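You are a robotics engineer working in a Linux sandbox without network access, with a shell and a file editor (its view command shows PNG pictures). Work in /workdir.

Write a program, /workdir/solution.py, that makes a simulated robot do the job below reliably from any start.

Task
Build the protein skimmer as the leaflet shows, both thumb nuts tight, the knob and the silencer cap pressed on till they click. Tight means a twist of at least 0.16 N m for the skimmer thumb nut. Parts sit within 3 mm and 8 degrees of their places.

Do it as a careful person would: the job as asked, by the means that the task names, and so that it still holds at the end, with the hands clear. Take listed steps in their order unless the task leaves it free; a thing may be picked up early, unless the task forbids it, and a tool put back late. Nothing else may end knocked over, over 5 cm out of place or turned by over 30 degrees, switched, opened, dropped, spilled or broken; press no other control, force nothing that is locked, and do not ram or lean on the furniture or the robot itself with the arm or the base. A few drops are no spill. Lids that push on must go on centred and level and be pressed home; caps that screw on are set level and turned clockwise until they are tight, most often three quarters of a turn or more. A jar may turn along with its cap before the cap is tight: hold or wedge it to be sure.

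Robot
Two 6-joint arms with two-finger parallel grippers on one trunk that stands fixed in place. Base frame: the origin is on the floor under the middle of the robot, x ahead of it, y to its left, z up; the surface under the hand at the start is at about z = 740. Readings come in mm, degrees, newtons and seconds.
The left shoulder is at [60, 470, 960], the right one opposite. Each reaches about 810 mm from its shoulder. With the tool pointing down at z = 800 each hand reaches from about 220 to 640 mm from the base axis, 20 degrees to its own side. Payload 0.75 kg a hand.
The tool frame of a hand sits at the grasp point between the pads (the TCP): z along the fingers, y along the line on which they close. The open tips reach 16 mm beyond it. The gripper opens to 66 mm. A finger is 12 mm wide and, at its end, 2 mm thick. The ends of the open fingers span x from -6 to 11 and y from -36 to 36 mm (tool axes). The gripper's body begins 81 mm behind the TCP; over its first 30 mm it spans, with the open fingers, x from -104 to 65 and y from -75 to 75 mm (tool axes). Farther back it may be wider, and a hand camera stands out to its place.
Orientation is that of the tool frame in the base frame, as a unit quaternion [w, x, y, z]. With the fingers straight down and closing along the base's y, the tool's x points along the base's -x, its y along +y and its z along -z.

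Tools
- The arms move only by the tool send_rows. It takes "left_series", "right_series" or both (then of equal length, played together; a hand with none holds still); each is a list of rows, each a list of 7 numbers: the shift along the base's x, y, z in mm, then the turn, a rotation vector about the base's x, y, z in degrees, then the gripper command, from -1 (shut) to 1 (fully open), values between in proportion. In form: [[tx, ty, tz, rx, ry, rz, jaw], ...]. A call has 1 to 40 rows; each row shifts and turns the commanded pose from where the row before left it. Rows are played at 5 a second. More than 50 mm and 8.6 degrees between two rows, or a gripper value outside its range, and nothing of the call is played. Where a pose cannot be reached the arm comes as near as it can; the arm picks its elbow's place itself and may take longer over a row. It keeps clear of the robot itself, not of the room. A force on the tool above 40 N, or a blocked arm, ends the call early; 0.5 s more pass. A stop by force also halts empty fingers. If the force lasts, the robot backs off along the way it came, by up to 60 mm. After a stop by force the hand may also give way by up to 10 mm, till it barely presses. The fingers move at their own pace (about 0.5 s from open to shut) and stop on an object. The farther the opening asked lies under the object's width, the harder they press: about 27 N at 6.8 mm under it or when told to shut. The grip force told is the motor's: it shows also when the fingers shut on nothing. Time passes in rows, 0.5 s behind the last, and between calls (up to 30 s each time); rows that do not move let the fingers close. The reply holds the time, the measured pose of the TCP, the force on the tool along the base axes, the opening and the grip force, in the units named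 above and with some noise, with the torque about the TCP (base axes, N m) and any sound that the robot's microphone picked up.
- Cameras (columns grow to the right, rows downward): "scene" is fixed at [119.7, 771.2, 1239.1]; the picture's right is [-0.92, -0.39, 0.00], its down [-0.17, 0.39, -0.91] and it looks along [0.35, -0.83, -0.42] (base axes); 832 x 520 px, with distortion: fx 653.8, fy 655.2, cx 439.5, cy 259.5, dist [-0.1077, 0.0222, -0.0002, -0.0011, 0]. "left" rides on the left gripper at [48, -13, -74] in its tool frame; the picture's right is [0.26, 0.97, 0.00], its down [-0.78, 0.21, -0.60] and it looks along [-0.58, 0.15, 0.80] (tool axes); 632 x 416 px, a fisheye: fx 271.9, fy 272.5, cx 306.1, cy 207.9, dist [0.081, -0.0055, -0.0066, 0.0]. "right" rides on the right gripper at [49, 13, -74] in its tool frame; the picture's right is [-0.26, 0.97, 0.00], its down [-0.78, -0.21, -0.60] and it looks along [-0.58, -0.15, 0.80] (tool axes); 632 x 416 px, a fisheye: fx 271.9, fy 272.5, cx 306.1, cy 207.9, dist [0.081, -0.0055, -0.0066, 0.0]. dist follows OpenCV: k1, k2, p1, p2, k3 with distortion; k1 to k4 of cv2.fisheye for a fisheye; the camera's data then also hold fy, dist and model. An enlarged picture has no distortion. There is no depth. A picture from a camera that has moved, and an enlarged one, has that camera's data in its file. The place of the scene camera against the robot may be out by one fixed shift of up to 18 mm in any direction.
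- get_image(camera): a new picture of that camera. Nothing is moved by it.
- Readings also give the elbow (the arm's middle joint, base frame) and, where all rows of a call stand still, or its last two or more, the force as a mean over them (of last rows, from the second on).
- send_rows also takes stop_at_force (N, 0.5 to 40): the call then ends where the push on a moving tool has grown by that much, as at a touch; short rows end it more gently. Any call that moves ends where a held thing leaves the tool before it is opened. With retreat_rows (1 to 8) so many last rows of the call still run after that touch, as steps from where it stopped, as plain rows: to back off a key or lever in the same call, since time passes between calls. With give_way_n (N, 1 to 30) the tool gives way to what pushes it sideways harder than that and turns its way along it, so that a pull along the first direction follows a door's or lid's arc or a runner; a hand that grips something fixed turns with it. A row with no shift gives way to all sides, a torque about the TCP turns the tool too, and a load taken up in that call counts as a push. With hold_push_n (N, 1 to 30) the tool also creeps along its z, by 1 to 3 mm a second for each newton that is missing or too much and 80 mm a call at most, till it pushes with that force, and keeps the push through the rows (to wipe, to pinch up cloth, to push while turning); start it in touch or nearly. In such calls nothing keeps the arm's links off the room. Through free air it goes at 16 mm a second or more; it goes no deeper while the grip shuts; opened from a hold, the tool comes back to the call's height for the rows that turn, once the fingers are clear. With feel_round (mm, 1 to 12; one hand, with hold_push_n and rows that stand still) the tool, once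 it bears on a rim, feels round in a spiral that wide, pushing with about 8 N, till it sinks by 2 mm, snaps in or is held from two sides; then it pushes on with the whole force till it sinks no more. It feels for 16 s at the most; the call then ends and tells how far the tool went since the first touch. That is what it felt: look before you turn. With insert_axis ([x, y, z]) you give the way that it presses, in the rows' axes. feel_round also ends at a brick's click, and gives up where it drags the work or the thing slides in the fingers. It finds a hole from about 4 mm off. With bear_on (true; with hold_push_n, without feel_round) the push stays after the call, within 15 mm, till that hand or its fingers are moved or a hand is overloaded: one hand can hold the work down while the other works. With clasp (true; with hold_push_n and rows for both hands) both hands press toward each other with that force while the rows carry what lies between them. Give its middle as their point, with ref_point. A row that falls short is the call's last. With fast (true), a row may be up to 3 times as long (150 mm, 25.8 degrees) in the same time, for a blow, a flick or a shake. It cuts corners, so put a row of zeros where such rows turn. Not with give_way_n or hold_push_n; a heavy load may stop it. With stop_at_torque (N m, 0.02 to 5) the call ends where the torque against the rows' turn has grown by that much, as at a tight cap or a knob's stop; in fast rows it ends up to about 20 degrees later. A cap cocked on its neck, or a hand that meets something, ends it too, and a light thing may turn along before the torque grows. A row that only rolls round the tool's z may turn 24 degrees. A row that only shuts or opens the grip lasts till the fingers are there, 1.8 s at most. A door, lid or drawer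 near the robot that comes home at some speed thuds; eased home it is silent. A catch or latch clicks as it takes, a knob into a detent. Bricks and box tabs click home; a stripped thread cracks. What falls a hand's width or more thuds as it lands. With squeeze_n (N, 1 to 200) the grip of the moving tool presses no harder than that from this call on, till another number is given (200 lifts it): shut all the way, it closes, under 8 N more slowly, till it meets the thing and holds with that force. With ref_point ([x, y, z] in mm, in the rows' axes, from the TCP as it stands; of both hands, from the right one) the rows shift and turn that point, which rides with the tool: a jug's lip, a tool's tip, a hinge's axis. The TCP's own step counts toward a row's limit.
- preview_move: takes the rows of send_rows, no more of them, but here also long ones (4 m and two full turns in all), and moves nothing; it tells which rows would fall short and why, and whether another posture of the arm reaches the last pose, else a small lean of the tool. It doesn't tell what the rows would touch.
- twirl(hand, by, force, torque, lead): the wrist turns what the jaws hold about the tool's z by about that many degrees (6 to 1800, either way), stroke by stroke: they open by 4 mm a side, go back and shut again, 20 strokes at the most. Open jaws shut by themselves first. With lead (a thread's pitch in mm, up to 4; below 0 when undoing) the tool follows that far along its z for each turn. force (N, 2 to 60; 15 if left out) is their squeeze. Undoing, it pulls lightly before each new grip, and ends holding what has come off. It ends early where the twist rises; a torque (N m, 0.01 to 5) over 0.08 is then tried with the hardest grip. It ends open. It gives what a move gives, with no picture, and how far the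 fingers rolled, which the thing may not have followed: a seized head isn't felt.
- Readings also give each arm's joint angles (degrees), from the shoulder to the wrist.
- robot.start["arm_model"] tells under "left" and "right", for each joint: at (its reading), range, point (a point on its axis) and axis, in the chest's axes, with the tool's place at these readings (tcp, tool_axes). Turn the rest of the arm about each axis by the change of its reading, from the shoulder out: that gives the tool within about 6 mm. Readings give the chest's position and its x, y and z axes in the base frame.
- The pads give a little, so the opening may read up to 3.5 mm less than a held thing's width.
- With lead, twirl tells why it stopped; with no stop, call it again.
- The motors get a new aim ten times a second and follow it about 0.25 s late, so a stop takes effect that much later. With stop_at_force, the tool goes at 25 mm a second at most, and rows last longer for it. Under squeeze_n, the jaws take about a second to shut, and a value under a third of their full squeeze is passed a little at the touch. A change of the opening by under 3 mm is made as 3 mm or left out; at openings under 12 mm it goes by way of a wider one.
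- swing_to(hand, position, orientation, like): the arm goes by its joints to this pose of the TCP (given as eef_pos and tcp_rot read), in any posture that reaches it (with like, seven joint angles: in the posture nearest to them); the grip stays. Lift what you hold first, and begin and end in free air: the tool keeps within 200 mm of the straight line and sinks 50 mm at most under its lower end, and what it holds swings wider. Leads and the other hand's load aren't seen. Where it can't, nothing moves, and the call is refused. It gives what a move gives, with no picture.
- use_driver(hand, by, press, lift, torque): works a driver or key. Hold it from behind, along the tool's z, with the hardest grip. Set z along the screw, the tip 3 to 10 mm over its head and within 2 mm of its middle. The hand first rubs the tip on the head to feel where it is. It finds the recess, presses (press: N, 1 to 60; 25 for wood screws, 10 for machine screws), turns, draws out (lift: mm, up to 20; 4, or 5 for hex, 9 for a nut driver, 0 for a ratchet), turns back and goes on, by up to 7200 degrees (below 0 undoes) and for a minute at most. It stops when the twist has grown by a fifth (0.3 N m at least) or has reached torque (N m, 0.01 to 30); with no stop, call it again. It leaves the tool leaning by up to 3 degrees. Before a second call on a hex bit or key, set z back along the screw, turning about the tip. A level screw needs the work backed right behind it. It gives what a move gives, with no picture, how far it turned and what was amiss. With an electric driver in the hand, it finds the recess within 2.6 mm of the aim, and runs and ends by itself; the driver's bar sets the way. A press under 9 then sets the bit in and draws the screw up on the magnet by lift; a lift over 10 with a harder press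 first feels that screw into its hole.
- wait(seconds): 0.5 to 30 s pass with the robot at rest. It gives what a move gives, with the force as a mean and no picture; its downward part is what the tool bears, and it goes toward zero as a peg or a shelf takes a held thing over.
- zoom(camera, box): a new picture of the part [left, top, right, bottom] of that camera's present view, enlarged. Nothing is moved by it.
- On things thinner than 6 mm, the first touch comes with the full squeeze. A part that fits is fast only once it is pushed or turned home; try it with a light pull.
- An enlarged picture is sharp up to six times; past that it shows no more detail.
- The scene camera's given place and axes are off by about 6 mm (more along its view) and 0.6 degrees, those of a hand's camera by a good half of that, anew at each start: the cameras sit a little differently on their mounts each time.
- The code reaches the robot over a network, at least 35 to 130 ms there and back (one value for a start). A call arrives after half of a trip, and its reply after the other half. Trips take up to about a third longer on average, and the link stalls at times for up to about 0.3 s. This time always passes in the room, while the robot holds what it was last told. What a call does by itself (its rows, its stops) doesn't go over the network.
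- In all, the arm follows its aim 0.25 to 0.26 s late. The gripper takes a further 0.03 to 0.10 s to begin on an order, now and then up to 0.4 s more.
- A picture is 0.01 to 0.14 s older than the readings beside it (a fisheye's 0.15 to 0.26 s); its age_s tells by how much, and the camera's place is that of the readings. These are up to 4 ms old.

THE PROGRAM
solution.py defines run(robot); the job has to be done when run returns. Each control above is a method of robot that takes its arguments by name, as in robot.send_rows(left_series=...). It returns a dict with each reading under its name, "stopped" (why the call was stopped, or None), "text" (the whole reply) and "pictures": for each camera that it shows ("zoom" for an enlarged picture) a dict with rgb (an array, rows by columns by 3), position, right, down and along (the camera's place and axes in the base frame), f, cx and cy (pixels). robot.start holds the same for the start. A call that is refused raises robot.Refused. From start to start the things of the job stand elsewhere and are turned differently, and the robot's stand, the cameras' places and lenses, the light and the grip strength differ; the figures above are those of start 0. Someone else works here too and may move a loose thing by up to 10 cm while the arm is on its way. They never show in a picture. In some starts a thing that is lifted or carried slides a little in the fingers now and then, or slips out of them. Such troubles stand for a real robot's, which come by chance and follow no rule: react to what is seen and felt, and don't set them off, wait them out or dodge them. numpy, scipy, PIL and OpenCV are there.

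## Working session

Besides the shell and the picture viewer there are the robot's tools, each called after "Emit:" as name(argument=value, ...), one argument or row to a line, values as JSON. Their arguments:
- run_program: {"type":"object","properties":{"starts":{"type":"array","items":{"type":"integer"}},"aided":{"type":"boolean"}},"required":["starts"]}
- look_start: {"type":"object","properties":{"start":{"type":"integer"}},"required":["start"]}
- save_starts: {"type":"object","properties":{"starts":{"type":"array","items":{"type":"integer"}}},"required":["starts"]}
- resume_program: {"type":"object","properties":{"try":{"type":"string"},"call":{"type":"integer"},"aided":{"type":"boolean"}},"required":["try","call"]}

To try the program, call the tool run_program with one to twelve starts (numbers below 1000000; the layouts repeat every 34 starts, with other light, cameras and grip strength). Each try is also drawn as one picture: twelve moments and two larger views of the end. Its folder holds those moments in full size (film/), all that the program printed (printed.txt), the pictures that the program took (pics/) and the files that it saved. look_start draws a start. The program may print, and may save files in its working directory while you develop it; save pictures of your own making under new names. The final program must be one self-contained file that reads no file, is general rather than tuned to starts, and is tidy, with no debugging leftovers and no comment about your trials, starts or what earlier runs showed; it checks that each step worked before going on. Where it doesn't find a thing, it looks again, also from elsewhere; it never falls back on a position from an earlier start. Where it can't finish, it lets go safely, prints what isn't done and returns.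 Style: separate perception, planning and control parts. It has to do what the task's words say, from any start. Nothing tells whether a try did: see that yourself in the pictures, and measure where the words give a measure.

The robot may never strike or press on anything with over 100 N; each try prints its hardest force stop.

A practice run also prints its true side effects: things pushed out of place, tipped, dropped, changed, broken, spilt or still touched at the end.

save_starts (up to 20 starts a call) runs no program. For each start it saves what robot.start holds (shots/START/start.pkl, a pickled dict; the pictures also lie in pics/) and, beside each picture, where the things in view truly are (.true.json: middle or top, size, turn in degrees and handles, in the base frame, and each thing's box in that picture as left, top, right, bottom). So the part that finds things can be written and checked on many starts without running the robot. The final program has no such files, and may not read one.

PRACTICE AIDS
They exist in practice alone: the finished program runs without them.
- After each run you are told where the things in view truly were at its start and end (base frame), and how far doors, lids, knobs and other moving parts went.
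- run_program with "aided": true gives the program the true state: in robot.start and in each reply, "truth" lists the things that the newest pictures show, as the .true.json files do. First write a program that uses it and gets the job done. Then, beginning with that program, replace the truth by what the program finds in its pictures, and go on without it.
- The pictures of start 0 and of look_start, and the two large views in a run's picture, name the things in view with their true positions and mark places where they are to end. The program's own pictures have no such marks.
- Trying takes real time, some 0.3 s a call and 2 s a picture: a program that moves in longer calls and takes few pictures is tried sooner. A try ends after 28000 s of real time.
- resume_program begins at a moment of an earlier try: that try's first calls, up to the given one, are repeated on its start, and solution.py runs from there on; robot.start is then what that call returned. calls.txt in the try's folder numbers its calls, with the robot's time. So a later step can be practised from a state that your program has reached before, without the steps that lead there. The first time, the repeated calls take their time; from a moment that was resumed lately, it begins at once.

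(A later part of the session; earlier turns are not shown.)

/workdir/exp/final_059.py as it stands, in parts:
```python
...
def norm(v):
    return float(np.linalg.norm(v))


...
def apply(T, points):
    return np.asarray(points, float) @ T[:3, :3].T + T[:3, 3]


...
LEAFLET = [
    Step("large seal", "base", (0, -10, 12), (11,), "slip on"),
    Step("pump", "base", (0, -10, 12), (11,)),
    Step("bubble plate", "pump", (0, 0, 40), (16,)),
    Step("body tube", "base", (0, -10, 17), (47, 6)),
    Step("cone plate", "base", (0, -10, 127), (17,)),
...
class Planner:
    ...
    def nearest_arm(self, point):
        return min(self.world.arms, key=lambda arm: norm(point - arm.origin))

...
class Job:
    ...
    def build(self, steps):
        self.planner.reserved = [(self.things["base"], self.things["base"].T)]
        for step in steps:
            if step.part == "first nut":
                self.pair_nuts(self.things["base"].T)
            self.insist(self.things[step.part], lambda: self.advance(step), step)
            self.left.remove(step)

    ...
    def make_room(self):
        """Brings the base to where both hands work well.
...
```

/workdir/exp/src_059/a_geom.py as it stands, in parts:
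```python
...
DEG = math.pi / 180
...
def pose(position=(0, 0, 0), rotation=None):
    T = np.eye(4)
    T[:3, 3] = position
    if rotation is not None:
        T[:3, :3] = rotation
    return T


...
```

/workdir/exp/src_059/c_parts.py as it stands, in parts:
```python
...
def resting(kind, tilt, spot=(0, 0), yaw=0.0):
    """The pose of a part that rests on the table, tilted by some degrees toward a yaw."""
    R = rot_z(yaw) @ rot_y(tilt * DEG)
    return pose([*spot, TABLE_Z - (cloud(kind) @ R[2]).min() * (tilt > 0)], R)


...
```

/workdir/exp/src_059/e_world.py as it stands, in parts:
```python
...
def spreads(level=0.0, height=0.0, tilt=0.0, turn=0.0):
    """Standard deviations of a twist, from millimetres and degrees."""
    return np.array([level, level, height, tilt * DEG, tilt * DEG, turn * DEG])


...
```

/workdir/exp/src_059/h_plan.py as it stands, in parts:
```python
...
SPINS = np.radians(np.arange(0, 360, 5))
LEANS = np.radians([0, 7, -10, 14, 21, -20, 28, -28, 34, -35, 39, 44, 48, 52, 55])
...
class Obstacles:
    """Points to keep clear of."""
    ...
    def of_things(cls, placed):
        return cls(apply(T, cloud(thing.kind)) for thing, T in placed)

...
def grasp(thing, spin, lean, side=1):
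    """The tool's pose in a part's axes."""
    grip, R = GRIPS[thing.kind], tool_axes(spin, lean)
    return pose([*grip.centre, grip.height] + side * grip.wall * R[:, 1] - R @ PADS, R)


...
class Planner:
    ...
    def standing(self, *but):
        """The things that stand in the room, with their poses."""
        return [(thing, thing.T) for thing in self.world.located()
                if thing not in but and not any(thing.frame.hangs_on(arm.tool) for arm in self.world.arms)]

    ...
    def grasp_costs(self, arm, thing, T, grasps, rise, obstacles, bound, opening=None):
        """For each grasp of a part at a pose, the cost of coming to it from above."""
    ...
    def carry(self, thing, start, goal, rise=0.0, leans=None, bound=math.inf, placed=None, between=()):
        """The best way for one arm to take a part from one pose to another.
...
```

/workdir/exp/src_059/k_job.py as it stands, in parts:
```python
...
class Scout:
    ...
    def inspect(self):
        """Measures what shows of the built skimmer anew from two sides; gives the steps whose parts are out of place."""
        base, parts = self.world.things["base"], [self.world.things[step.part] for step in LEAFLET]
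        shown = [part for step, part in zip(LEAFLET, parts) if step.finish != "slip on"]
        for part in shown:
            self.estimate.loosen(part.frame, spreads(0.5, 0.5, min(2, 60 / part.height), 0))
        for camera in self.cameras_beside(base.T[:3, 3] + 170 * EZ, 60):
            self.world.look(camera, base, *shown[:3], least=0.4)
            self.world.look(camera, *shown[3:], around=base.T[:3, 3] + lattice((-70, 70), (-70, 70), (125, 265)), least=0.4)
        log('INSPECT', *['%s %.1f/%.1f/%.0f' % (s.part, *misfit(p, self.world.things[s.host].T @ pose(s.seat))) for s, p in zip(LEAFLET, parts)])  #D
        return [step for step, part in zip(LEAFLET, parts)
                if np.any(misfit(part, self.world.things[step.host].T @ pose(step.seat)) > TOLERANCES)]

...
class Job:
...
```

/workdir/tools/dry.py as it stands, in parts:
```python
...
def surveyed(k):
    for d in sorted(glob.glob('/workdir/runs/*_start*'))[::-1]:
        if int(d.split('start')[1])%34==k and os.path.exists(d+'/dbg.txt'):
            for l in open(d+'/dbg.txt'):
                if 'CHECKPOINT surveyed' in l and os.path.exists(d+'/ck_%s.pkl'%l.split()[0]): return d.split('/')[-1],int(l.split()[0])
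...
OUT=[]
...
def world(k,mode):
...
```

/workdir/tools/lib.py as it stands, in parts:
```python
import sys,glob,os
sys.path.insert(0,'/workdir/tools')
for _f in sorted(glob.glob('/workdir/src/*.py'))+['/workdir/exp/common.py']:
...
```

View /workdir/runs/059_start163/film.png

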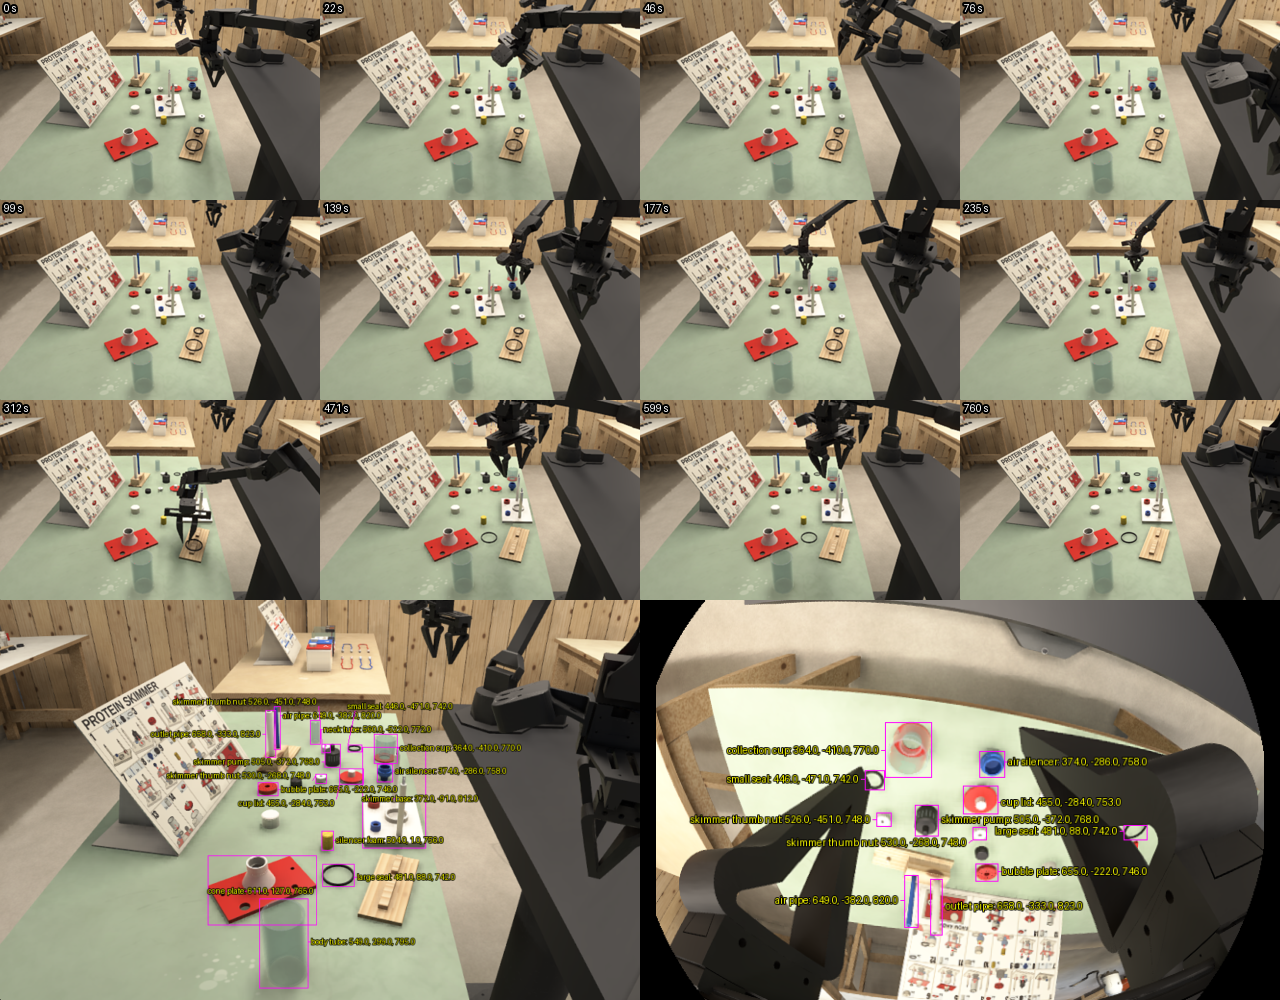

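View /tmp/m.png

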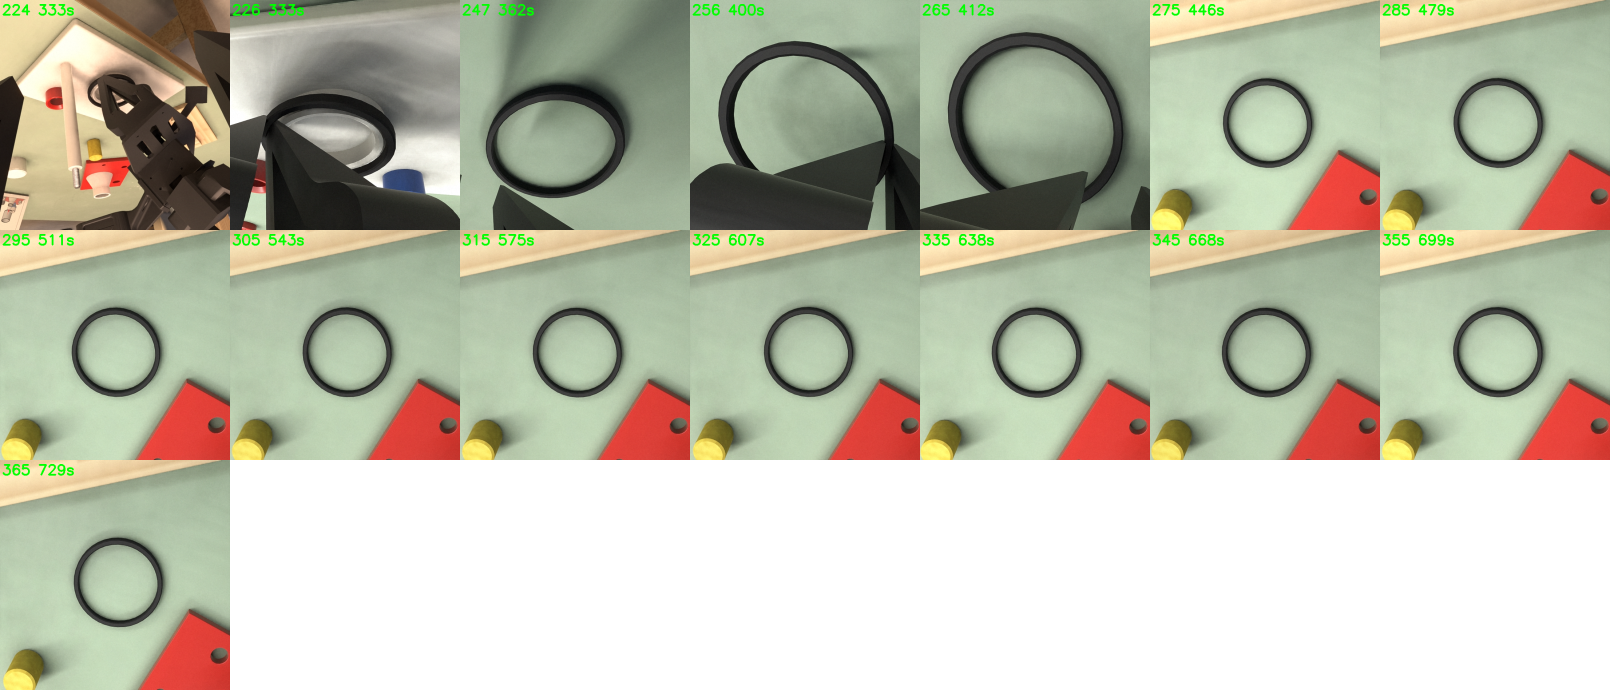

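```bash
cd /workdir; python3 tools/zs.py 059_start163 120 450 7 230 1; sed -n 1,125p src/h_plan.py; sed -n 165,376p src/h_plan.py
```

```text
35


# ======================================================================
# Planning: clearance, ways through the air, grasps and places
# ======================================================================

SPINS = np.radians(np.arange(0, 360, 5))
LEANS = np.radians([0, 7, -10, 14, 21, -20, 28, -28, 34, -35, 39, 44, 48, 52, 55])
TURNING_LEANS = np.radians([0, -7, 7, -14, 14, -21, 21])
UPRIGHT_REACH = 580


def beyond(value, limit, scale):
    """A cost that grows with the square of how far a value lies past a limit."""
    return max((value - limit) / scale, 0.0) ** 2


class Obstacles:
    """Points to keep clear of."""

    def __init__(self, clouds):
        self.points = np.vstack([np.zeros((0, 3)), *clouds])

    @classmethod
    def of_things(cls, placed):
        return cls(apply(T, cloud(thing.kind)) for thing, T in placed)

    @classmethod
    def of_arm(cls, arm, *postures):
        return cls(apply(T, surface(solids, 22.0)) for q in postures for solids, T in arm.bodies(q))

    def near(self, point, radius):
        return Obstacles([self.points[np.linalg.norm(self.points[:, :2] - point[:2], axis=1) < radius]])

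    def gap(self, solids, T, enough):
        """The distance to some solids at a pose, if it is less than enough."""
        lowest = apply(T, bounds(solids))[:, 2].min()
        x, y, z = points = apply(inv(T), self.points[self.points[:, 2] > lowest - enough]).T.copy()
        for solid in solids:
            low, high = solid.low - max(enough, 0), solid.high + max(enough, 0)
            near = (z > low[2]) & (z < high[2]) & (x > low[0]) & (x < high[0]) & (y > low[1]) & (y < high[1])
            if near.any():
                enough = min(enough, solid.distance(points[:, near].T).min())
        return enough


def height_over_table(solids, T):
    """How far blocks stay from the table, and from the platform that the arms stand on."""
    x, _, z = apply(T, np.vstack([solid.corners for solid in solids])).T
    return np.minimum(z - TABLE_Z, np.maximum(x - PLATFORM_X, z - PLATFORM_Z)).min()


def posture_cost(q):
    """Low where the elbow is bent, the wrist is far from straight and no joint is near its end."""
    if q is None:
        return math.inf
    _, shoulder, elbow, twist, pitch, roll = q / DEG
    bends = beyond(shoulder, 66, 1) + beyond(elbow, 52, -18) + beyond(pitch, 35, -14)
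    return bends + (twist / 75) ** 2 + 0.5 * (roll / 150) ** 4


def grasp(thing, spin, lean, side=1):
    """The tool's pose in a part's axes."""
    grip, R = GRIPS[thing.kind], tool_axes(spin, lean)
    return pose([*grip.centre, grip.height] + side * grip.wall * R[:, 1] - R @ PADS, R)


def ledge(thing):
    """How far apart and how high on a part the fingertips push it: on its top rim, unless its grip names a better place."""
    rim = [r for solid in thing.solids if isinstance(solid, Lathe) for r, z in solid.a if z == thing.height]
    return GRIPS[thing.kind].ledge or (sum(rim) - 1.7, thing.height)


def touch(thing, spin, lean):
    """The tool's pose in a part's axes with the fingertips resting on its ledge."""
    R = tool_axes(spin, lean)
    return pose(ledge(thing)[1] * EZ - R @ (PADS + [5 * np.sign(lean), 0, 2]), R)


def open_width(thing):
    return min(GRIPS[thing.kind].width + 12, Arm.OPEN)


def way_up(T):
    """The way by which a hand leaves a part at a pose, in the part's axes: along its axis, unless it has fallen over."""
    return T[2, :3] if toppled(T) else EZ


def over_grasp(T, G, by):
    """The tool's pose some way up from a grasp of a part at a pose."""
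    return T @ shifted(G, by * way_up(T))


def approach_height(thing, T, G):
    """How far the tool must rise from a grasp till the fingertips are well above the part."""
    return (cloud(thing.kind) @ way_up(T)).max() - apply(G, PADS) @ way_up(T) + 24


def leans_between(start, goal):
    """The leans to try against a part's axis; a fallen part is taken so that the hand leans alike before and after."""
    if not toppled(start):
        return LEANS
    return np.outer((tilt_of(start) + tilt_of(goal)) / 2 + TURNING_LEANS, (1, -1)).ravel()


def home_posture(arm):
    return arm.solve(pose([250, 380 * arm.sign, 1030], tool_axes(-0.4 * arm.sign)))


class Carry(NamedTuple):
    """An arm takes a part by a grasp and sets it at a pose."""
    cost: float = math.inf
    arm: Arm = None
    grasp: np.ndarray = None
    goal: np.ndarray = None


class Planner:
    def __init__(self, world):
        self.world = world
        self.reserved = []

    def standing(self, *but):
        """The things that stand in the room, with their poses."""
        return [(thing, thing.T) for thing in self.world.located()
    def grasp_costs(self, arm, thing, T, grasps, rise, obstacles, bound, opening=None):
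        """For each grasp of a part at a pose, the cost of coming to it from above."""
        hand, tips = HAND_BODY + hand_camera(arm.sign), fingers(opening or open_width(thing))
        itself = Obstacles.of_things([] if self.world.holder(thing) else [(thing, T)])
        costs = np.full(len(grasps), math.inf)
        for k, G in enumerate(grasps):
            tool = T @ G
            cost = posture_cost(arm.solve(tool))
            if cost >= bound[k] or min(height_over_table(tips, tool) - 1.2, height_over_table(hand, tool) - 6) < 0:
                continue
            top = max(rise, approach_height(thing, T, G))
            cost = max(cost, 0.7 * posture_cost(arm.solve(over_grasp(T, G, top + 8))))
            gap = 14.0
            for up in np.linspace(4, top, 3) if cost < bound[k] else ():
                at = over_grasp(T, G, up)
                gap = obstacles.gap(tips, at, obstacles.gap(hand, at, gap + 4) - 4)
                if gap < 2.5 or itself.gap(tips, at, 3) < 1.5 or itself.gap(hand, at, 8) < 7:
                    break
            else:
                costs[k] = cost + beyond(gap, 14, -7)
        return costs

    def carry(self, thing, start, goal, rise=0.0, leans=None, bound=math.inf, placed=None, between=()):
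        """The best way for one arm to take a part from one pose to another.

        A round part may spin on the way, unless it has to pass given poses between the two."""
        everything = Obstacles.of_things(self.standing(thing) if placed is None else placed)
        here, there = (everything.near(T[:3, 3], 260) for T in (start, goal))
        best, lift = Carry(bound), GRIPS[thing.kind].lift
        spinning = np.where(np.eye(len(SPINS)) + (thing.round and not between), 0, math.inf)
        leans = leans_between(start, goal) if leans is None else leans
        for lean, arm, side in itertools.product(leans, self.world.arms, (1, -1) if GRIPS[thing.kind].wall else (1,)):
            own = (lean / ((13 if GRIPS[thing.kind].wall else 28) * DEG)) ** 2 + 0.3 * (lean < 0)
            if own >= best.cost:
                continue
            grasps = [grasp(thing, spin, lean, side) for spin in SPINS]
            heights = np.array([apply(start @ G, PADS)[2] for G in grasps])
            own += heights.max() - heights
            taking = own + self.grasp_costs(arm, thing, start, grasps, lift, here, best.cost - own)
            for T in between:
                taking += 0.3 * self.grasp_costs(arm, thing, T, grasps, 0, here, min(best.cost, 1e9) - taking)
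            if taking.min() >= best.cost:
                continue
            first, taking = (taking + spinning).argmin(1), (taking + spinning).min(1)
            total = taking + self.grasp_costs(arm, thing, goal, grasps, rise, there, min(best.cost, 1e9) - taking)
            k = total.argmin()
            if total[k] < best.cost:
                best = Carry(total[k], arm, grasps[first[k]], spun(goal, SPINS[k] - SPINS[first[k]]))
        return best if best.arm else Carry()

    def levelling(self, thing, level):
        """A carry that turns a part level where it hangs, with as little spin as keeps the hand clear all the way."""
        best = Carry()
        for spin in np.radians([0, 12, -12, 25, -25]):
            goal, own = spun(level, spin), (spin / (15 * DEG)) ** 2
            between = [nudged(thing.T, twist_between(thing.T, goal) * share) for share in (0.25, 0.5, 0.75)]
            carry = self.carry(thing, thing.T, goal, bound=best.cost - own, between=between)
            best = carry._replace(cost=carry.cost + own) if carry.arm else best
        return best

    def push(self, thing, goal):
        """The best way to push a part down to a pose with the fingertips, one of them on its higher side."""
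        obstacles, best = Obstacles.of_things(self.standing(thing)).near(goal[:3, 3], 260), Carry()
        for lean, arm in itertools.product(LEANS[:8], self.world.arms):
            touches = [touch(thing, spin, lean) for spin in SPINS]
            own = (lean / (7 * DEG)) ** 2 + np.array([
                norm(twist_between(arm.T, goal @ G) / spreads(300, 300, 180, 180))
                + (np.cross(thing.T[:3, 2], (goal @ G)[:3, 1])[2] / (3 * DEG)) ** 2 for G in touches])
            costs = own + self.grasp_costs(arm, thing, goal, touches, thing.T[2, 3] - goal[2, 3] + 24, obstacles,
                                           best.cost - own, ledge(thing)[0] + 5)
            if costs.min() < best.cost:
                best = Carry(costs.min(), arm, touches[costs.argmin()], goal)
        return best

    def crowded(self, arm, poses):
        """Whether the other arm is too near for the tool to go to some poses."""
        other = self.world.other(arm)
        neighbour = Obstacles.of_arm(other, other.angles)
        postures = [arm.solve(T, limits=False) for T in poses]
        return any(neighbour.gap(*body, 45) < 45 for q in postures if q is not None for body in arm.bodies(q))

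    def free_places(self, thing, tilt=0):
        """Poses on the table at which a part would rest clear of everything, the handiest first."""
        taken = np.vstack([apply(T, cloud(other.kind))[::3, :2] for other, T in self.standing(thing)])
        radius = np.linalg.norm(apply(resting(thing.kind, tilt), cloud(thing.kind))[:, :2], axis=1).max()
        spots = lattice(np.arange(270, 600, 20), np.arange(-480, 481, 20)).astype(float)
        room = cKDTree(taken).query(spots)[0] - radius
        for other, T in self.reserved:
            room = np.minimum(room, cKDTree(apply(T, cloud(other.kind))[:, :2]).query(spots)[0] - radius - 35)
        reach = np.min([np.linalg.norm(spots - arm.origin[:2], axis=1) for arm in self.world.arms], axis=0)
        cost = np.abs(reach - 470) / 100 + np.linalg.norm(spots - thing.T[:2, 3], axis=1) / 300 + 2 * ramp(room, 50, 10)
        cost[(room < 12) | (self.world.inland(spots) < radius + 20)] = math.inf
        while cost.min() < math.inf:
            spot = spots[cost.argmin()]
            cost[np.linalg.norm(spots - spot, axis=1) < 55] = math.inf
            yaw = self.nearest_arm([*spot, TABLE_Z]).azimuth(spot) + math.pi if tilt else yaw_of(thing.T)
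            for turn in (0,) if thing.round and not tilt else (0, 1, -1, 2):
                yield resting(thing.kind, tilt, spot, yaw + turn * math.pi / 2)

    def nearest_arm(self, point):
        return min(self.world.arms, key=lambda arm: norm(point - arm.origin))

    def handy_place(self, thing, arm):
        """A free place at which an arm can take a part from straight above, or None."""
        near = (T for T in self.free_places(thing) if norm((T[:3, 3] - arm.origin)[:2]) < 520)
        return next((T for T in near if self.carry(thing, T, T, leans=[0], bound=2).arm), None)

    def aside(self, thing, away_from=None):
        """A carry of a part to a free place."""
        best = Carry()
        places = (T for T in self.free_places(thing) if not away_from or norm((T - away_from.T)[:2, 3]) > 260)
        for count, place in enumerate(places):
            best = min(best, self.carry(thing, thing.T, place, bound=best.cost), key=lambda carry: carry.cost)
            if best.cost < 1 + 0.5 * count:
                break
        return best

    def righting(self, thing):
        """A carry that stands a fallen part up, or else lays it on its side in such a way that the next one can."""
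        best = self.aside(thing)
        for place in () if best.arm else itertools.islice(self.free_places(thing, 90), 24):
            later = self.carry(thing, place, resting(thing.kind, 0, place[:2, 3]), bound=best.cost).cost
            carry = self.carry(thing, thing.T, place, bound=best.cost - later) if later < best.cost else Carry()
            best = carry._replace(cost=carry.cost + later) if carry.arm else best
        return best

    def hindrance(self, thing):
        """A loose part that keeps the hands from a part and can itself be taken, or None."""
        def taking(part, *without):
            return self.carry(part, part.T, part.T, placed=self.standing(part, *without)).cost

        if taking(thing) < math.inf:
            return None
        apart = {other: norm((T - thing.T)[:2, 3]) for other, T in self.standing(thing) if other.round and not other.frame.parent}
        near = [other for other in apart if apart[other] < 250 and taking(other) < math.inf]
        return min(near, key=lambda other: (taking(thing, other), apart[other]), default=None)

    def as_held(self, thing, place, rise=0.0, bound=math.inf):
        """The best pose at a place for a part as it is held now, or None."""
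        spins = SPINS if thing.round else SPINS[:1]
        grasps = [pose(rotation=rot_z(spin)) @ inv(thing.frame.local) for spin in spins]
        obstacles = Obstacles.of_things(self.standing()).near(place[:3, 3], 260)
        costs = self.grasp_costs(self.world.holder(thing), thing, place, grasps, rise, obstacles, np.full(len(spins), bound))
        return spun(place, spins[costs.argmin()]) if costs.min() < bound else None

    def unload(self, thing):
        """A free place for a held part, a little above the table if the fingers reach too low; or None."""
        poses = (self.as_held(thing, raised(place, up), 25, 8) for tilt in (0, *FALLEN_TILTS.get(thing.kind, ()))
                 for up in (0, 3, 8) for place in self.free_places(thing, tilt))
        return next((T for T in poses if T is not None), None)

    def route(self, thing, goal, rise=0.0, leans=None):
        """The next carry on a part's way to a pose, and whether it arrives; if not, it ends with a new grasp on the table."""
        best = direct = self.carry(thing, thing.T, goal, rise, leans)
        bound = direct.cost - 3 if thing.steady else 0
        for count, place in enumerate(self.free_places(thing)):
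            if bound < 1.5 + 0.4 * count:
                break
            second = self.carry(thing, place, goal, rise, leans, bound)
            first = self.carry(thing, thing.T, place, bound=bound - second.cost) if second.arm else second
            if first.arm:
                best, bound = first, first.cost + second.cost
        nearer = self.nearer(thing, goal, bound - 6)
        return (nearer, False) if nearer.arm else (best, best is direct)

    def nearer(self, thing, goal, bound):
        """A carry that brings a part toward the arm on whose side a pose lies."""
        arm, best = self.nearest_arm(goal[:3, 3]), Carry(bound)
        for place in self.free_places(thing) if bound > 0 else ():
            now, then = (norm((T[:3, 3] - arm.origin)[:2]) for T in (thing.T, place))
            rest = beyond(then, 540, 80)
            if max(then, 540) < now - 40 and rest < best.cost:
                carry = self.carry(thing, thing.T, place, bound=best.cost - rest)
                best = carry._replace(cost=carry.cost + rest) if carry.arm else best
        return best

    def in_the_way(self, T):
        """The things that would stand too near the base at a pose."""
        plate, near = SHAPES["base"][0], []
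        for thing, at in self.standing(self.world.things["base"]):
            points = apply(inv(T) @ at, cloud(thing.kind)[::4]) * [1, 1, 0] + 6 * EZ
            roomy = thing.round and thing.kind not in ("pump", "bubble plate", "body tube")
            if thing.frame.parent is None and plate.distance(points).min() < (35 if roomy else 14):
                near.append(thing)
        return near

    def work_place(self):
        """A pose for the base at which both arms reach it well and the nuts can be turned from straight above."""
        base, plate = self.world.things["base"], self.world.things["cone plate"]
        shoulders = np.array([arm.origin[:2] for arm in self.world.arms])
        poses = [pose([x, y, TABLE_Z], rot_z(yaw))
                 for x, y, yaw in lattice(range(290, 420, 15), range(-120, 121, 20), SPINS[::6])]
        ranked = []
        for T in [base.T] + poses:
            reach = np.linalg.norm(apply(T, STUDS)[:, None, :2] - shoulders, axis=2)
            if reach.min(1).max() < 565 and self.world.inland(apply(T, base.corners)).min() > 0:
                near = self.in_the_way(T)
                if all(thing.round for thing in near):
                    cost = beyond(reach.mean(0).max(), 530, 35) + beyond(reach.min(1).max(), 520, 30) + len(near)
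                    ranked.append((cost, T, near))
        best, bound = None, math.inf
        for count, (cost, T, near) in enumerate(sorted(ranked, key=lambda entry: entry[0])):
            if cost + 0.15 * count >= bound:
                break
            if not np.allclose(T, base.T):
                cost += 1 + 0.5 * min(self.carry(base, base.T, T, placed=self.standing(base, *near)).cost, 30)
            if cost < bound:
                placed = self.standing(base, plate, *near) + [(base, T)]
                cost += 0.5 * min(self.carry(plate, plate.T, T @ pose((0, -10, 127)), 35, placed=placed).cost, 10)
            if cost < bound:
                best, bound = T, cost
        return best
```

View /tmp/m.png

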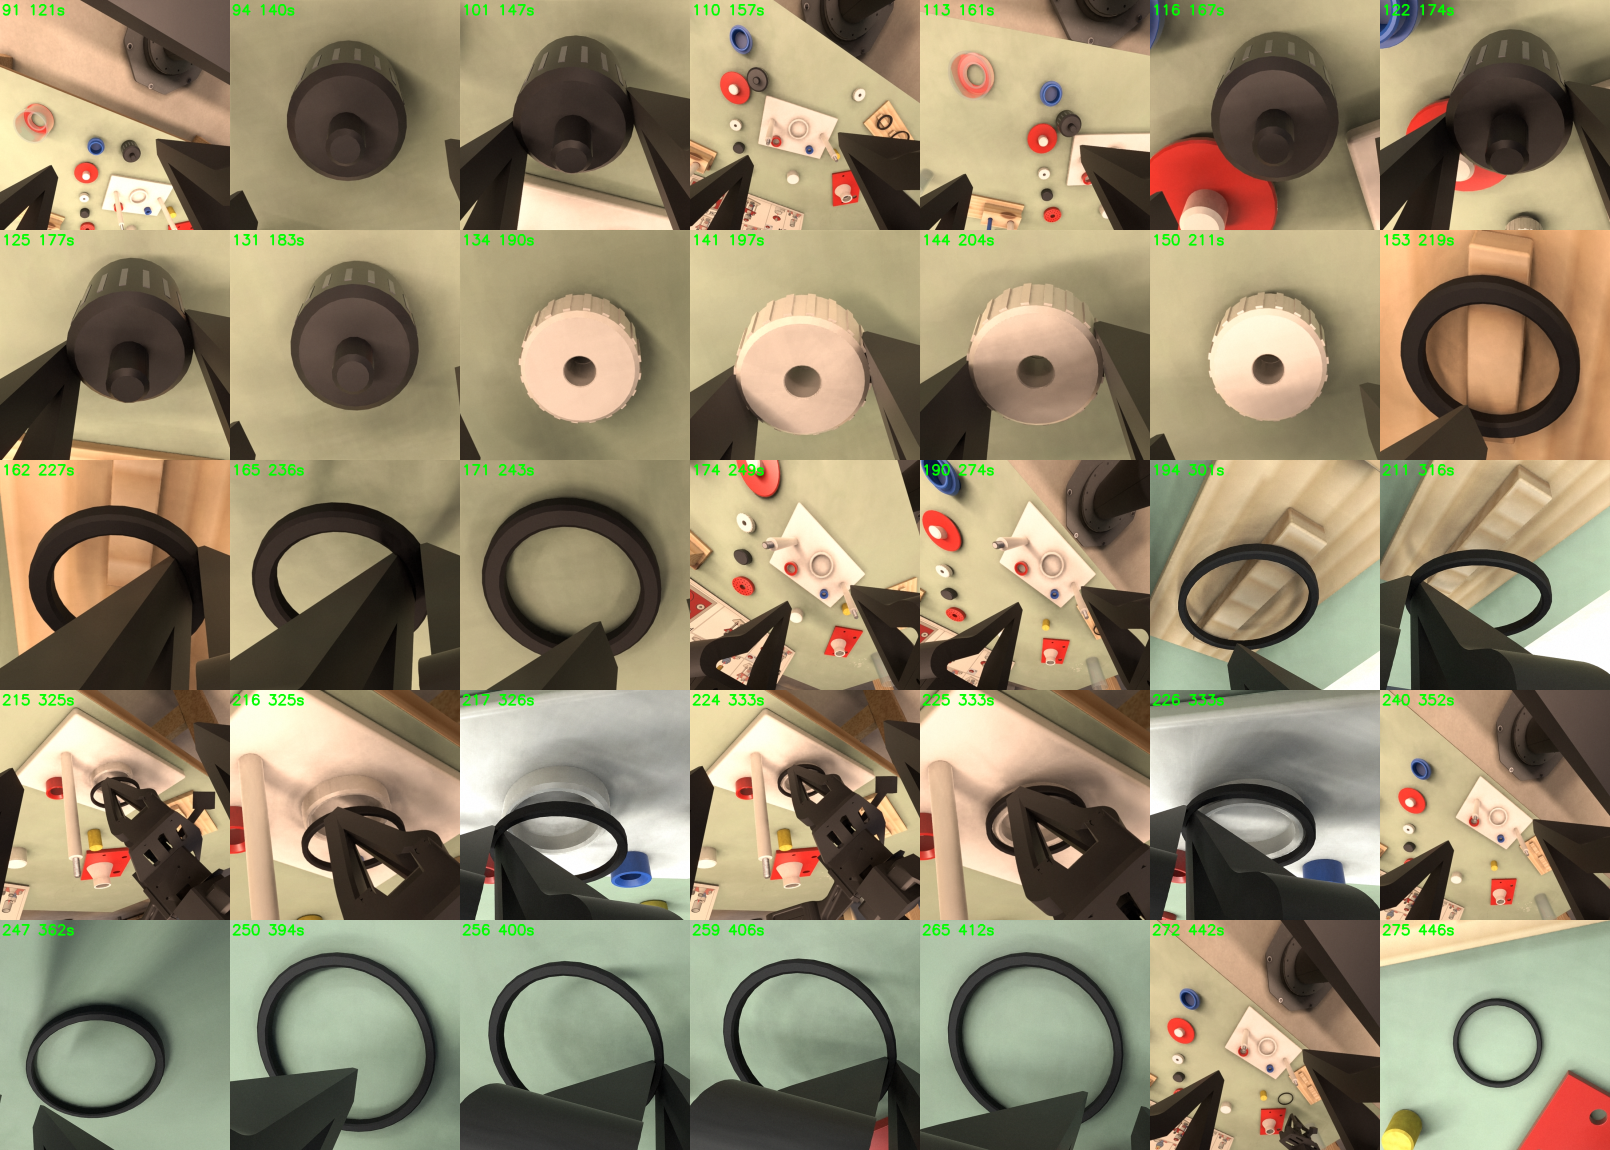

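```bash
cd /workdir; cat tools/dry.py; sed -n 200,275p runs/059_start163/calls.txt | tr '\n' ';'; grep -n -A26 "^GRIPS" src/c_parts.py; grep -n -A14 "^class Grip" src/c_parts.py
```

```text
"""dry run of the whole Job with ideal arms and eyes: dry.py [m|sN] K..  (m = mirrored, sN = shuffled with seed N)"""
from lib import *
import lib, io, contextlib
G=vars(lib)
def surveyed(k):
    for d in sorted(glob.glob('/workdir/runs/*_start*'))[::-1]:
        if int(d.split('start')[1])%34==k and os.path.exists(d+'/dbg.txt'):
            for l in open(d+'/dbg.txt'):
                if 'CHECKPOINT surveyed' in l and os.path.exists(d+'/ck_%s.pkl'%l.split()[0]): return d.split('/')[-1],int(l.split()[0])
class Fake:
    start=None; n=0
    class Refused(Exception): pass
def follow(a,path,push=0.0,**k):
    for q in path:
        if np.any(np.abs(q)>JOINT_ENDS+1e-6): OUT.append('!END')
    a.push=push
    if len(path): a.joints.read=path[-1]-a.joints.offsets; a.joints.correct()
    if push>=25: a.clicks+=1
    a.torque=np.array([0,0,0.3*(push==3)])
    if 'stop_at_torque' in k: raise Stopped('torque')
def grip(a,o): a.opening=a.width=o
def close_on(h,a,t): a.opening=0; a.width=GRIPS[t.kind].width
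def sink(h,a,T,least,most,near=0.7): a.move(T,10,push=least); a.push=0
Hands.sink=sink; Arm.follow=follow; Arm.grip=grip; Hands.close_on=close_on; Arm.anchor=lambda a:None
World.look=lambda w,c,*t,**k:list(t)
def recover(J,*a):
    if sum(o.startswith('TROUBLE') for o in OUT)>2: raise RuntimeError('recover')
Job.recover=recover
OUT=[]
def log(*a):
    a=[str(x) for x in a]
    if a[0]=='pick': OUT.append('%s:%s%s/%s'%(a[1].replace('silencer ','')[:4],a[2][0].upper(),a[3].split()[1],a[3].split()[3]))
    elif a[0]=='push' and a[3]!='lean 0' and a[3]!='lean -0': OUT.append('(%s)'%a[3][5:])
    elif a[0] in('TROUBLE','place','  in fit:'): OUT.append(' '.join(a[:3]))
G['log']=log; G['checkpoint']=lambda *a:None
screw0=Hands.screw
def screw(h,step): h.world.things[step.part].frame.local=pose(step.seat); screw0(h,step)
Hands.screw=screw
watch0=Hands.watch
def watch(h,*a):
    c=watch0(h,*a)
    if len(c)<2: OUT.append('!V')
    return c
Hands.watch=watch
def world(k,mode):
    r=Fake(); w=restore(r,*surveyed(k)); S=w.things; rng=np.random.default_rng([k,int(mode[1:] or 0)])
    for a in w.arms: a.joints.correct()
    free=[t for t in S.values() if t.frame.parent is None]
    if mode[0]=='m' or mode[0]=='s' and rng.uniform()<.5:
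        for t in free: t.frame.local=pose(t.T[:3,3]*[1,-1,1],rot_z(-yaw_of(t.T)+math.pi*(t.kind in('base','cone plate'))))
    if mode[0]=='s':
        for names in(('first nut','second nut','knob','foam','neck tube'),('pump','silencer','silencer cap'),('bubble plate','body tube','collection cup','cup lid')):
            for n,T in zip(names,rng.permutation([S[n].T for n in names])): S[n].frame.local=T
    return w
def go(k,mode):
    OUT.clear(); w=world(k,mode); J=Job(w); t0=time.time(); ok='ok'
    try:
        with contextlib.redirect_stdout(io.StringIO()):
            J.make_room(); J.build(LEAFLET); J.scout.inspect(); J.park()
    except (RuntimeError,Trouble) as e: ok='FAIL %s'%e
    print(k,mode,ok,'%.0fs'%(time.time()-t0),' '.join(o for o in OUT if os.environ.get('V') or ':' not in o or float(o.split('/')[-1])>8 or sum(p[:4]==o[:4] for p in OUT)>1),flush=True)
if __name__=='__main__':
    mode='p'
    for k in sys.argv[1:]:
        if k.isdigit(): go(int(k),mode)
        else: mode=k
200 307.1 s swing_to;201 307.8 s send_rows;202 308.6 s send_rows;203 309.4 s send_rows;204 310.1 s send_rows;205 310.9 s send_rows;206 311.8 s send_rows;207 312.6 s send_rows;208 313.5 s send_rows;209 314.9 s send_rows;210 316.0 s wait;211 316.1 s zoom;212 321.9 s send_rows;213 324.4 s send_rows;214 325.4 s wait;215 325.5 s zoom;216 325.8 s zoom;217 326.0 s zoom;218 327.6 s send_rows;219 328.4 s send_rows;220 329.6 s send_rows;221 330.8 s send_rows;222 331.9 s send_rows;223 333.0 s wait;224 333.1 s zoom;225 333.3 s zoom;226 333.7 s zoom;227 335.2 s send_rows;228 336.1 s send_rows;229 336.8 s swing_to;230 337.6 s send_rows;231 338.4 s send_rows;232 339.4 s send_rows;233 340.3 s send_rows;234 341.9 s send_rows;235 342.9 s send_rows;236 343.9 s send_rows;237 348.9 s send_rows;238 351.4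 s send_rows;239 352.4 s wait;240 352.5 s zoom;241 357.0 s send_rows;242 358.3 s send_rows;243 359.4 s send_rows;244 360.4 s send_rows;245 361.8 s send_rows;246 362.9 s wait;247 362.9 s zoom;248 393.5 s send_rows;249 394.6 s wait;250 394.7 s zoom;251 396.1 s send_rows;252 397.0 s send_rows;253 398.0 s send_rows;254 399.4 s send_rows;255 400.4 s wait;256 400.5 s zoom;257 405.4 s send_rows;258 406.5 s wait;259 406.6 s zoom;260 407.9 s send_rows;261 409.1 s send_rows;262 410.0 s send_rows;263 411.4 s send_rows;264 412.5 s wait;265 412.6 s zoom;266 437.1 s send_rows;267 438.3 s send_rows;268 439.3 s send_rows;269 440.3 s send_rows;270 441.4 s send_rows;271 442.5 s wait;272 442.6 s zoom;273 445.1 s send_rows;274 446.1 s wait;275 446.2 s zoom;117:GRIPS = {
118-    "base": Grip(17, 50.3, centre=(0, -10), weight=4.2), "large seal": Grip(4.3, 3.1, wall=27.6, ledge=(52, 5)),
119-    "pump": Grip(30, 40), "bubble plate": Grip(7, 47.1), "body tube": Grip(99, 58),
120-    "cone plate": Grip(41, 36, weight=1.3), "thumb nut": Grip(10, 25.1),
121-    "air pipe": Grip(136, 10, lift=52), "outlet pipe": Grip(140, 16, lift=52), "silencer": Grip(24, 37, lift=40),
122-    "knob": Grip(10, 28.3), "foam": Grip(26, 22.4, force=12), "silencer cap": Grip(17, 37), "neck tube": Grip(54, 28),
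123-    "small seal": Grip(4.3, 4.4, wall=16.8, ledge=(31.4, 5)), "collection cup": Grip(50, 58.1),
124-    "cup lid": Grip(19, 18, ledge=(40, 10)),
125-}
126-
127-
128-class Finish(NamedTuple):
129-    """How deep and how near the middle a part lies once it has entered, the least and most force that push it home,
130-    and the depth from which it stays by itself."""
131-    depth: float
132-    leeway: float
133-    forces: tuple = ()
134-    hold: float = 2.0
135-
136-
137-FINISHES = {"set": Finish(2.2, 5, (5, 15)), "press": Finish(2.2, 5, (30, 35)), "click": Finish(0.4, 1.9, (30, 35)),
138-            "slip on": Finish(0.8, 1.5, (20, 30), 0.3), "screw": Finish(0.4, 1.9)}
139-
140-
141-class Step(NamedTuple):
142-    """A part goes to a seat in its host's axes; the gates are the heights above the seat at which it must enter."""
143-    part: str
105:class Grip(NamedTuple):
106-    """Where the pads take a part: across its middle, or across its wall at a radius."""
107-    height: float
108-    width: float
109-    wall: float = 0.0
110-    lift: float = 25.0
111-    force: float = FULL_SQUEEZE
112-    centre: tuple = (0, 0)
113-    ledge: tuple = ()
114-    weight: float = 0.0
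115-
116-
117-GRIPS = {
118-    "base": Grip(17, 50.3, centre=(0, -10), weight=4.2), "large seal": Grip(4.3, 3.1, wall=27.6, ledge=(52, 5)),
119-    "pump": Grip(30, 40), "bubble plate": Grip(7, 47.1), "body tube": Grip(99, 58),
```

```bash
cd /workdir; cat > /tmp/b1.py <<'E'
import sys; sys.path.insert(0,'/workdir/tools')
from dry import *
w=world(27,'p'); S=w.things; J=Job(w); P=J.planner
def put(n,x,y,yaw=0): w.estimate.put(S[n].frame,None,resting(S[n].kind,0,(x,y),yaw*DEG),spreads())
print({n:t.T[:2,3].round().tolist() for n,t in S.items()})
def desc(c): return '%s lean %.0f cost %.1f'%(c.arm.side,math.degrees(math.atan2(-c.grasp[2,0],-c.grasp[2,2])),c.cost) if c.arm else None
put('base',372,-91,-90); put('pump',505,-372); put('small seal',446,-471)
nut=min((S['first nut'],S['second nut']),key=lambda t:t.T[0,3]); put(nut.name,526,-451)
seal=S['large seal']; goal=S['base'].T@pose((0,-10,21))
print('board',desc(P.carry(seal,seal.T,goal,16)))
for lean in LEANS:
    out=[]
    for arm in w.arms:
        for side in 1,-1:
            G=[grasp(seal,s,lean,side) for s in SPINS]
            c=P.grasp_costs(arm,seal,goal,G,16,Obstacles.of_things(P.standing(seal)),np.full(72,1e9)).min()
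            T=resting('large seal',0,(450,300*arm.sign+60))
            d=P.grasp_costs(arm,seal,T,G,25,Obstacles([]),np.full(72,1e9)).min()
            out.append('%.1f/%.1f'%(c,d))
    print('%.0f'%(lean/DEG),out)
E
python3 /tmp/b1.py; grep -h "pick large seal" runs/05[01]_start*/dbg.txt | cut -c1-80; grep -n -A12 "^HAND_BODY\|^def fingers\|^def hand_camera\|^PADS" src/*.py | cut -c1-170
```

```text
{'base': [495.0, -133.0], 'seal board': [395.0, 100.0], 'pipe stand': [656.0, -368.0], 'pump': [366.0, -215.0], 'large seal': [407.0, 138.0], 'bubble plate': [661.0, -232.0], 'body tube': [561.0, 291.0], 'cone plate': [628.0, 107.0], 'air pipe': [651.0, -393.0], 'outlet pipe': [661.0, -344.0], 'silencer': [379.0, -293.0], 'knob': [595.0, -259.0], 'foam': [513.0, -7.0], 'silencer cap': [633.0, -86.0], 'neck tube': [561.0, -531.0], 'small seal': [384.0, 61.0], 'collection cup': [368.0, -418.0], 'cup lid': [460.0, -293.0], 'first nut': [536.0, -277.0], 'second nut': [361.0, -37.0]}
board left lean 14 cost 4.4
0 ['inf/0.0', 'inf/0.0', '1.9/0.0', '1.9/0.0']
7 ['inf/0.0', 'inf/0.0', '2.3/0.0', 'inf/0.0']
-10 ['inf/0.0', 'inf/0.0', 'inf/0.0', '2.6/0.0']
14 ['inf/inf', '3.1/inf', '2.5/inf', '2.6/inf']
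21 ['inf/inf', 'inf/inf', '2.6/inf', '2.7/inf']
-20 ['6.7/inf', 'inf/inf', 'inf/inf', '2.4/inf']
28 ['3.0/inf', '2.9/inf', '2.8/inf', '2.8/inf']
-28 ['inf/inf', 'inf/inf', 'inf/inf', '2.5/inf']
34 ['2.9/inf', '2.8/inf', '3.1/inf', '3.0/inf']
-35 ['inf/inf', 'inf/inf', '2.8/inf', '2.7/inf']
39 ['3.1/inf', '2.9/inf', '3.1/inf', '3.1/inf']
44 ['inf/inf', 'inf/inf', '3.2/inf', '4.0/inf']
48 ['inf/inf', 'inf/inf', 'inf/inf', 'inf/inf']
52 ['inf/inf', 'inf/inf', 'inf/inf', 'inf/inf']
55 ['inf/inf', 'inf/inf', 'inf/inf', 'inf/inf']
155 222| pick large seal left lean 0 cost 2.1
148 222| pick large seal left lean 0 cost 2.0
145 217| pick large seal left lean 0 cost 2.0
149 220| pick large seal left lean 0 cost 2.1
140 208| pick large seal left lean 0 cost 2.0
160 235| pick large seal left lean 0 cost 2.1
148 216| pick large seal left lean 0 cost 2.0
144 216| pick large seal left lean 0 cost 2.0
127 201| pick large seal left lean 0 cost 2.0
151 227| pick large seal left lean 0 cost 2.0
165 240| pick large seal left lean 0 cost 2.0
167 242| pick large seal left lean 0 cost 2.0
145 216| pick large seal left lean 0 cost 2.0
146 209| pick large seal left lean 0 cost 2.0
161 246| pick large seal left lean 0 cost 2.0
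142 215| pick large seal left lean 0 cost 2.0
src/c_parts.py:10:PADS = np.array([3.55, 0.0, 13.6])
src/c_parts.py-11-FULL_SQUEEZE = 200
src/c_parts.py:12:HAND_BODY = [box(FINGER, *span, outlined=False) for span in (
src/c_parts.py-13-    ((-21, 22), (-75, 75), (-104, -76)), ((-35, 35), (-45, 45), (-104, -91)), ((-35, 35), (-35, 35), (-215, -104)),
src/c_parts.py-14-    ((-113, -35), (-24, 24), (-140, -98)))]
src/c_parts.py-15-ARM_LINK = [rod(FINGER, 36, -25, 325, outlined=False)]
src/c_parts.py-16-
src/c_parts.py-17-
src/c_parts.py-18-def table_top(corners):
src/c_parts.py-19-    return [Block(TABLE, [(x, y, z) for x, y in corners for z in (TABLE_Z - 30, TABLE_Z)])]
src/c_parts.py-20-
src/c_parts.py-21-
src/c_parts.py-22-@functools.lru_cache
src/c_parts.py:23:def hand_camera(sign):
src/c_parts.py-24-    return [box(FINGER, (22, 48), (-sign * 5, -sign * 22), (-94, -85), False),
src/c_parts.py-25-            box(FINGER, (43, 68), (-sign * 1, -sign * 28), (-99, -70), False)]
src/c_parts.py-26-
src/c_parts.py-27-
src/c_parts.py-28-@functools.lru_cache(maxsize=64)
src/c_parts.py:29:def fingers(width):
src/c_parts.py-30-    """The two fingers at an opening, in the tool's axes."""
src/c_parts.py-31-    blade = (((-1.45, 8.55), (0.05, 1.7), 15.6), ((-19.3, 18.15), (4.95, 24.1), -34))
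src/c_parts.py-32-    bulge = (((-19, 18), (5, 24), -33), ((-23, 28), (5.5, 28), -43), ((-27, 31), (5.5, 29), -52),
src/c_parts.py-33-             ((-27, 28), (5.5, 29), -60))
src/c_parts.py-34-    root = (((-20, 22), (4, 29), -60), ((-20, 22), (4, 29), -76))
src/c_parts.py-35-    return [Block(FINGER, [(x, side * (width / 2 + y), z) for xs, ys, z in piece for x in xs for y in ys], piece is blade)
src/c_parts.py-36-            for side in (1, -1) for piece in (blade, bulge, root)]
src/c_parts.py-37-
src/c_parts.py-38-
src/c_parts.py-39-def tube(material, inner, outer, bottom, top):
src/c_parts.py-40-    return Lathe(material, [(inner, bottom), (outer, bottom), (outer, top), (inner, top)])
src/c_parts.py-41-
```

```bash
cd /workdir; cat > /tmp/b2.py <<'E'
import sys; sys.path.insert(0,'/workdir/tools')
from dry import *
def go(k,mode):
    OUT.clear(); w=world(k,mode); J=Job(w); t0=time.time(); ok='ok'; S=w.things; ring=S['large seal']; o=J.planner.nearest_arm(ring.T[:3,3]).origin
    try:
        with contextlib.redirect_stdout(io.StringIO()):
            J.make_room(); J.build(LEAFLET[:1])
    except (RuntimeError,Trouble) as e: ok='FAIL %s'%e
    print(k,mode,ok,'%.0fs'%(time.time()-t0),'d%.0f'%norm((apply(S['base'].T,LEAFLET[0].seat)-o)[:2]),' '.join(o for o in OUT if o[:4] in('plac','larg','smal','TROU')),flush=True)
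mode='p'
for k in sys.argv[1:]:
    if k.isdigit():
        if surveyed(int(k)): go(int(k),mode)
    else: mode=k
E
export OMP_NUM_THREADS=1 OPENBLAS_NUM_THREADS=1; time (python3 /tmp/b2.py $(seq 0 2 33) > /tmp/bA.txt & python3 /tmp/b2.py $(seq 1 2 33) > /tmp/bB.txt; wait); sort -n /tmp/bA.txt /tmp/bB.txt
```

```text
0 p ok 10s d586 place [320. -60.] -90 smal:L7/1.8 smal:R0/0.0 larg:L0/2.0
1 p ok 5s d542 place [320.   0.] 90 larg:L0/2.0
2 p ok 4s d532 place [320.   0.] -90 larg:L0/2.0
3 p ok 3s d528 place [290.   0.] 90 larg:L0/2.1
4 p ok 7s d542 place [320.   0.] 90 larg:L0/2.0
5 p ok 15s d540 place [335.   0.] -90 larg:L0/2.0
6 p ok 5s d532 place [320.   0.] -90 larg:L0/2.0
7 p ok 8s d540 place [335.   0.] -90 larg:L0/2.0
8 p ok 8s d542 place [320.   0.] 90 larg:L0/2.0
9 p ok 11s d611 place [335. -80.] -90 smal:R0/1.5 larg:L7/2.7
10 p ok 12s d557 place [335. -20.] -90 larg:L0/2.0
11 p ok 4s d575 place [335. -40.] -90 larg:L0/2.0
12 p ok 7s d551 place [365.   0.] -120 larg:L0/2.1
13 p ok 7s d522 place [335.  20.] -90 larg:L0/2.0
14 p ok 7s d560 place [365.   0.] -60 larg:L0/2.0
15 p ok 5s d595 place [350. -60.] 180 smal:R0/1.5 larg:L0/2.1
16 p ok 4s d540 place [335.   0.] -90 larg:L0/2.0
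17 p ok 5s d603 place [365. -60.] 180 smal:R0/1.4 larg:L0/2.1
18 p ok 5s d540 place [335.   0.] -90 larg:L0/2.0
19 p ok 11s d540 place [335.   0.] -90 larg:L0/2.0
20 p ok 13s d505 place [335.  40.] -90 larg:L0/2.0
21 p ok 4s d568 place [320. -40.] -90 larg:L0/2.0
22 p ok 6s d542 place [320.   0.] 90 larg:L0/2.0
23 p ok 5s d575 place [335. -40.] -90 larg:L0/2.0
24 p ok 5s d563 place [380.   0.] -90 larg:L0/2.0
25 p ok 5s d542 place [320.   0.] 90 larg:L0/2.1
26 p ok 6s d566 place [365.   0.] 90 larg:L0/2.0
27 p ok 15s d649 place [ 380. -100.] -90 smal:R7/2.7 larg:L28/9.5
28 p ok 7s d522 place [335.  20.] -90 larg:L0/2.0
29 p ok 3s d522 place [335.  20.] -90 larg:L0/2.0
30 p ok 5s d522 place [335.  20.] -90 larg:L0/2.0
31 p ok 6s d563 place [380.   0.] -90 larg:L0/2.0
real	1m54.546s
user	3m46.258s
sys	0m0.245s
```

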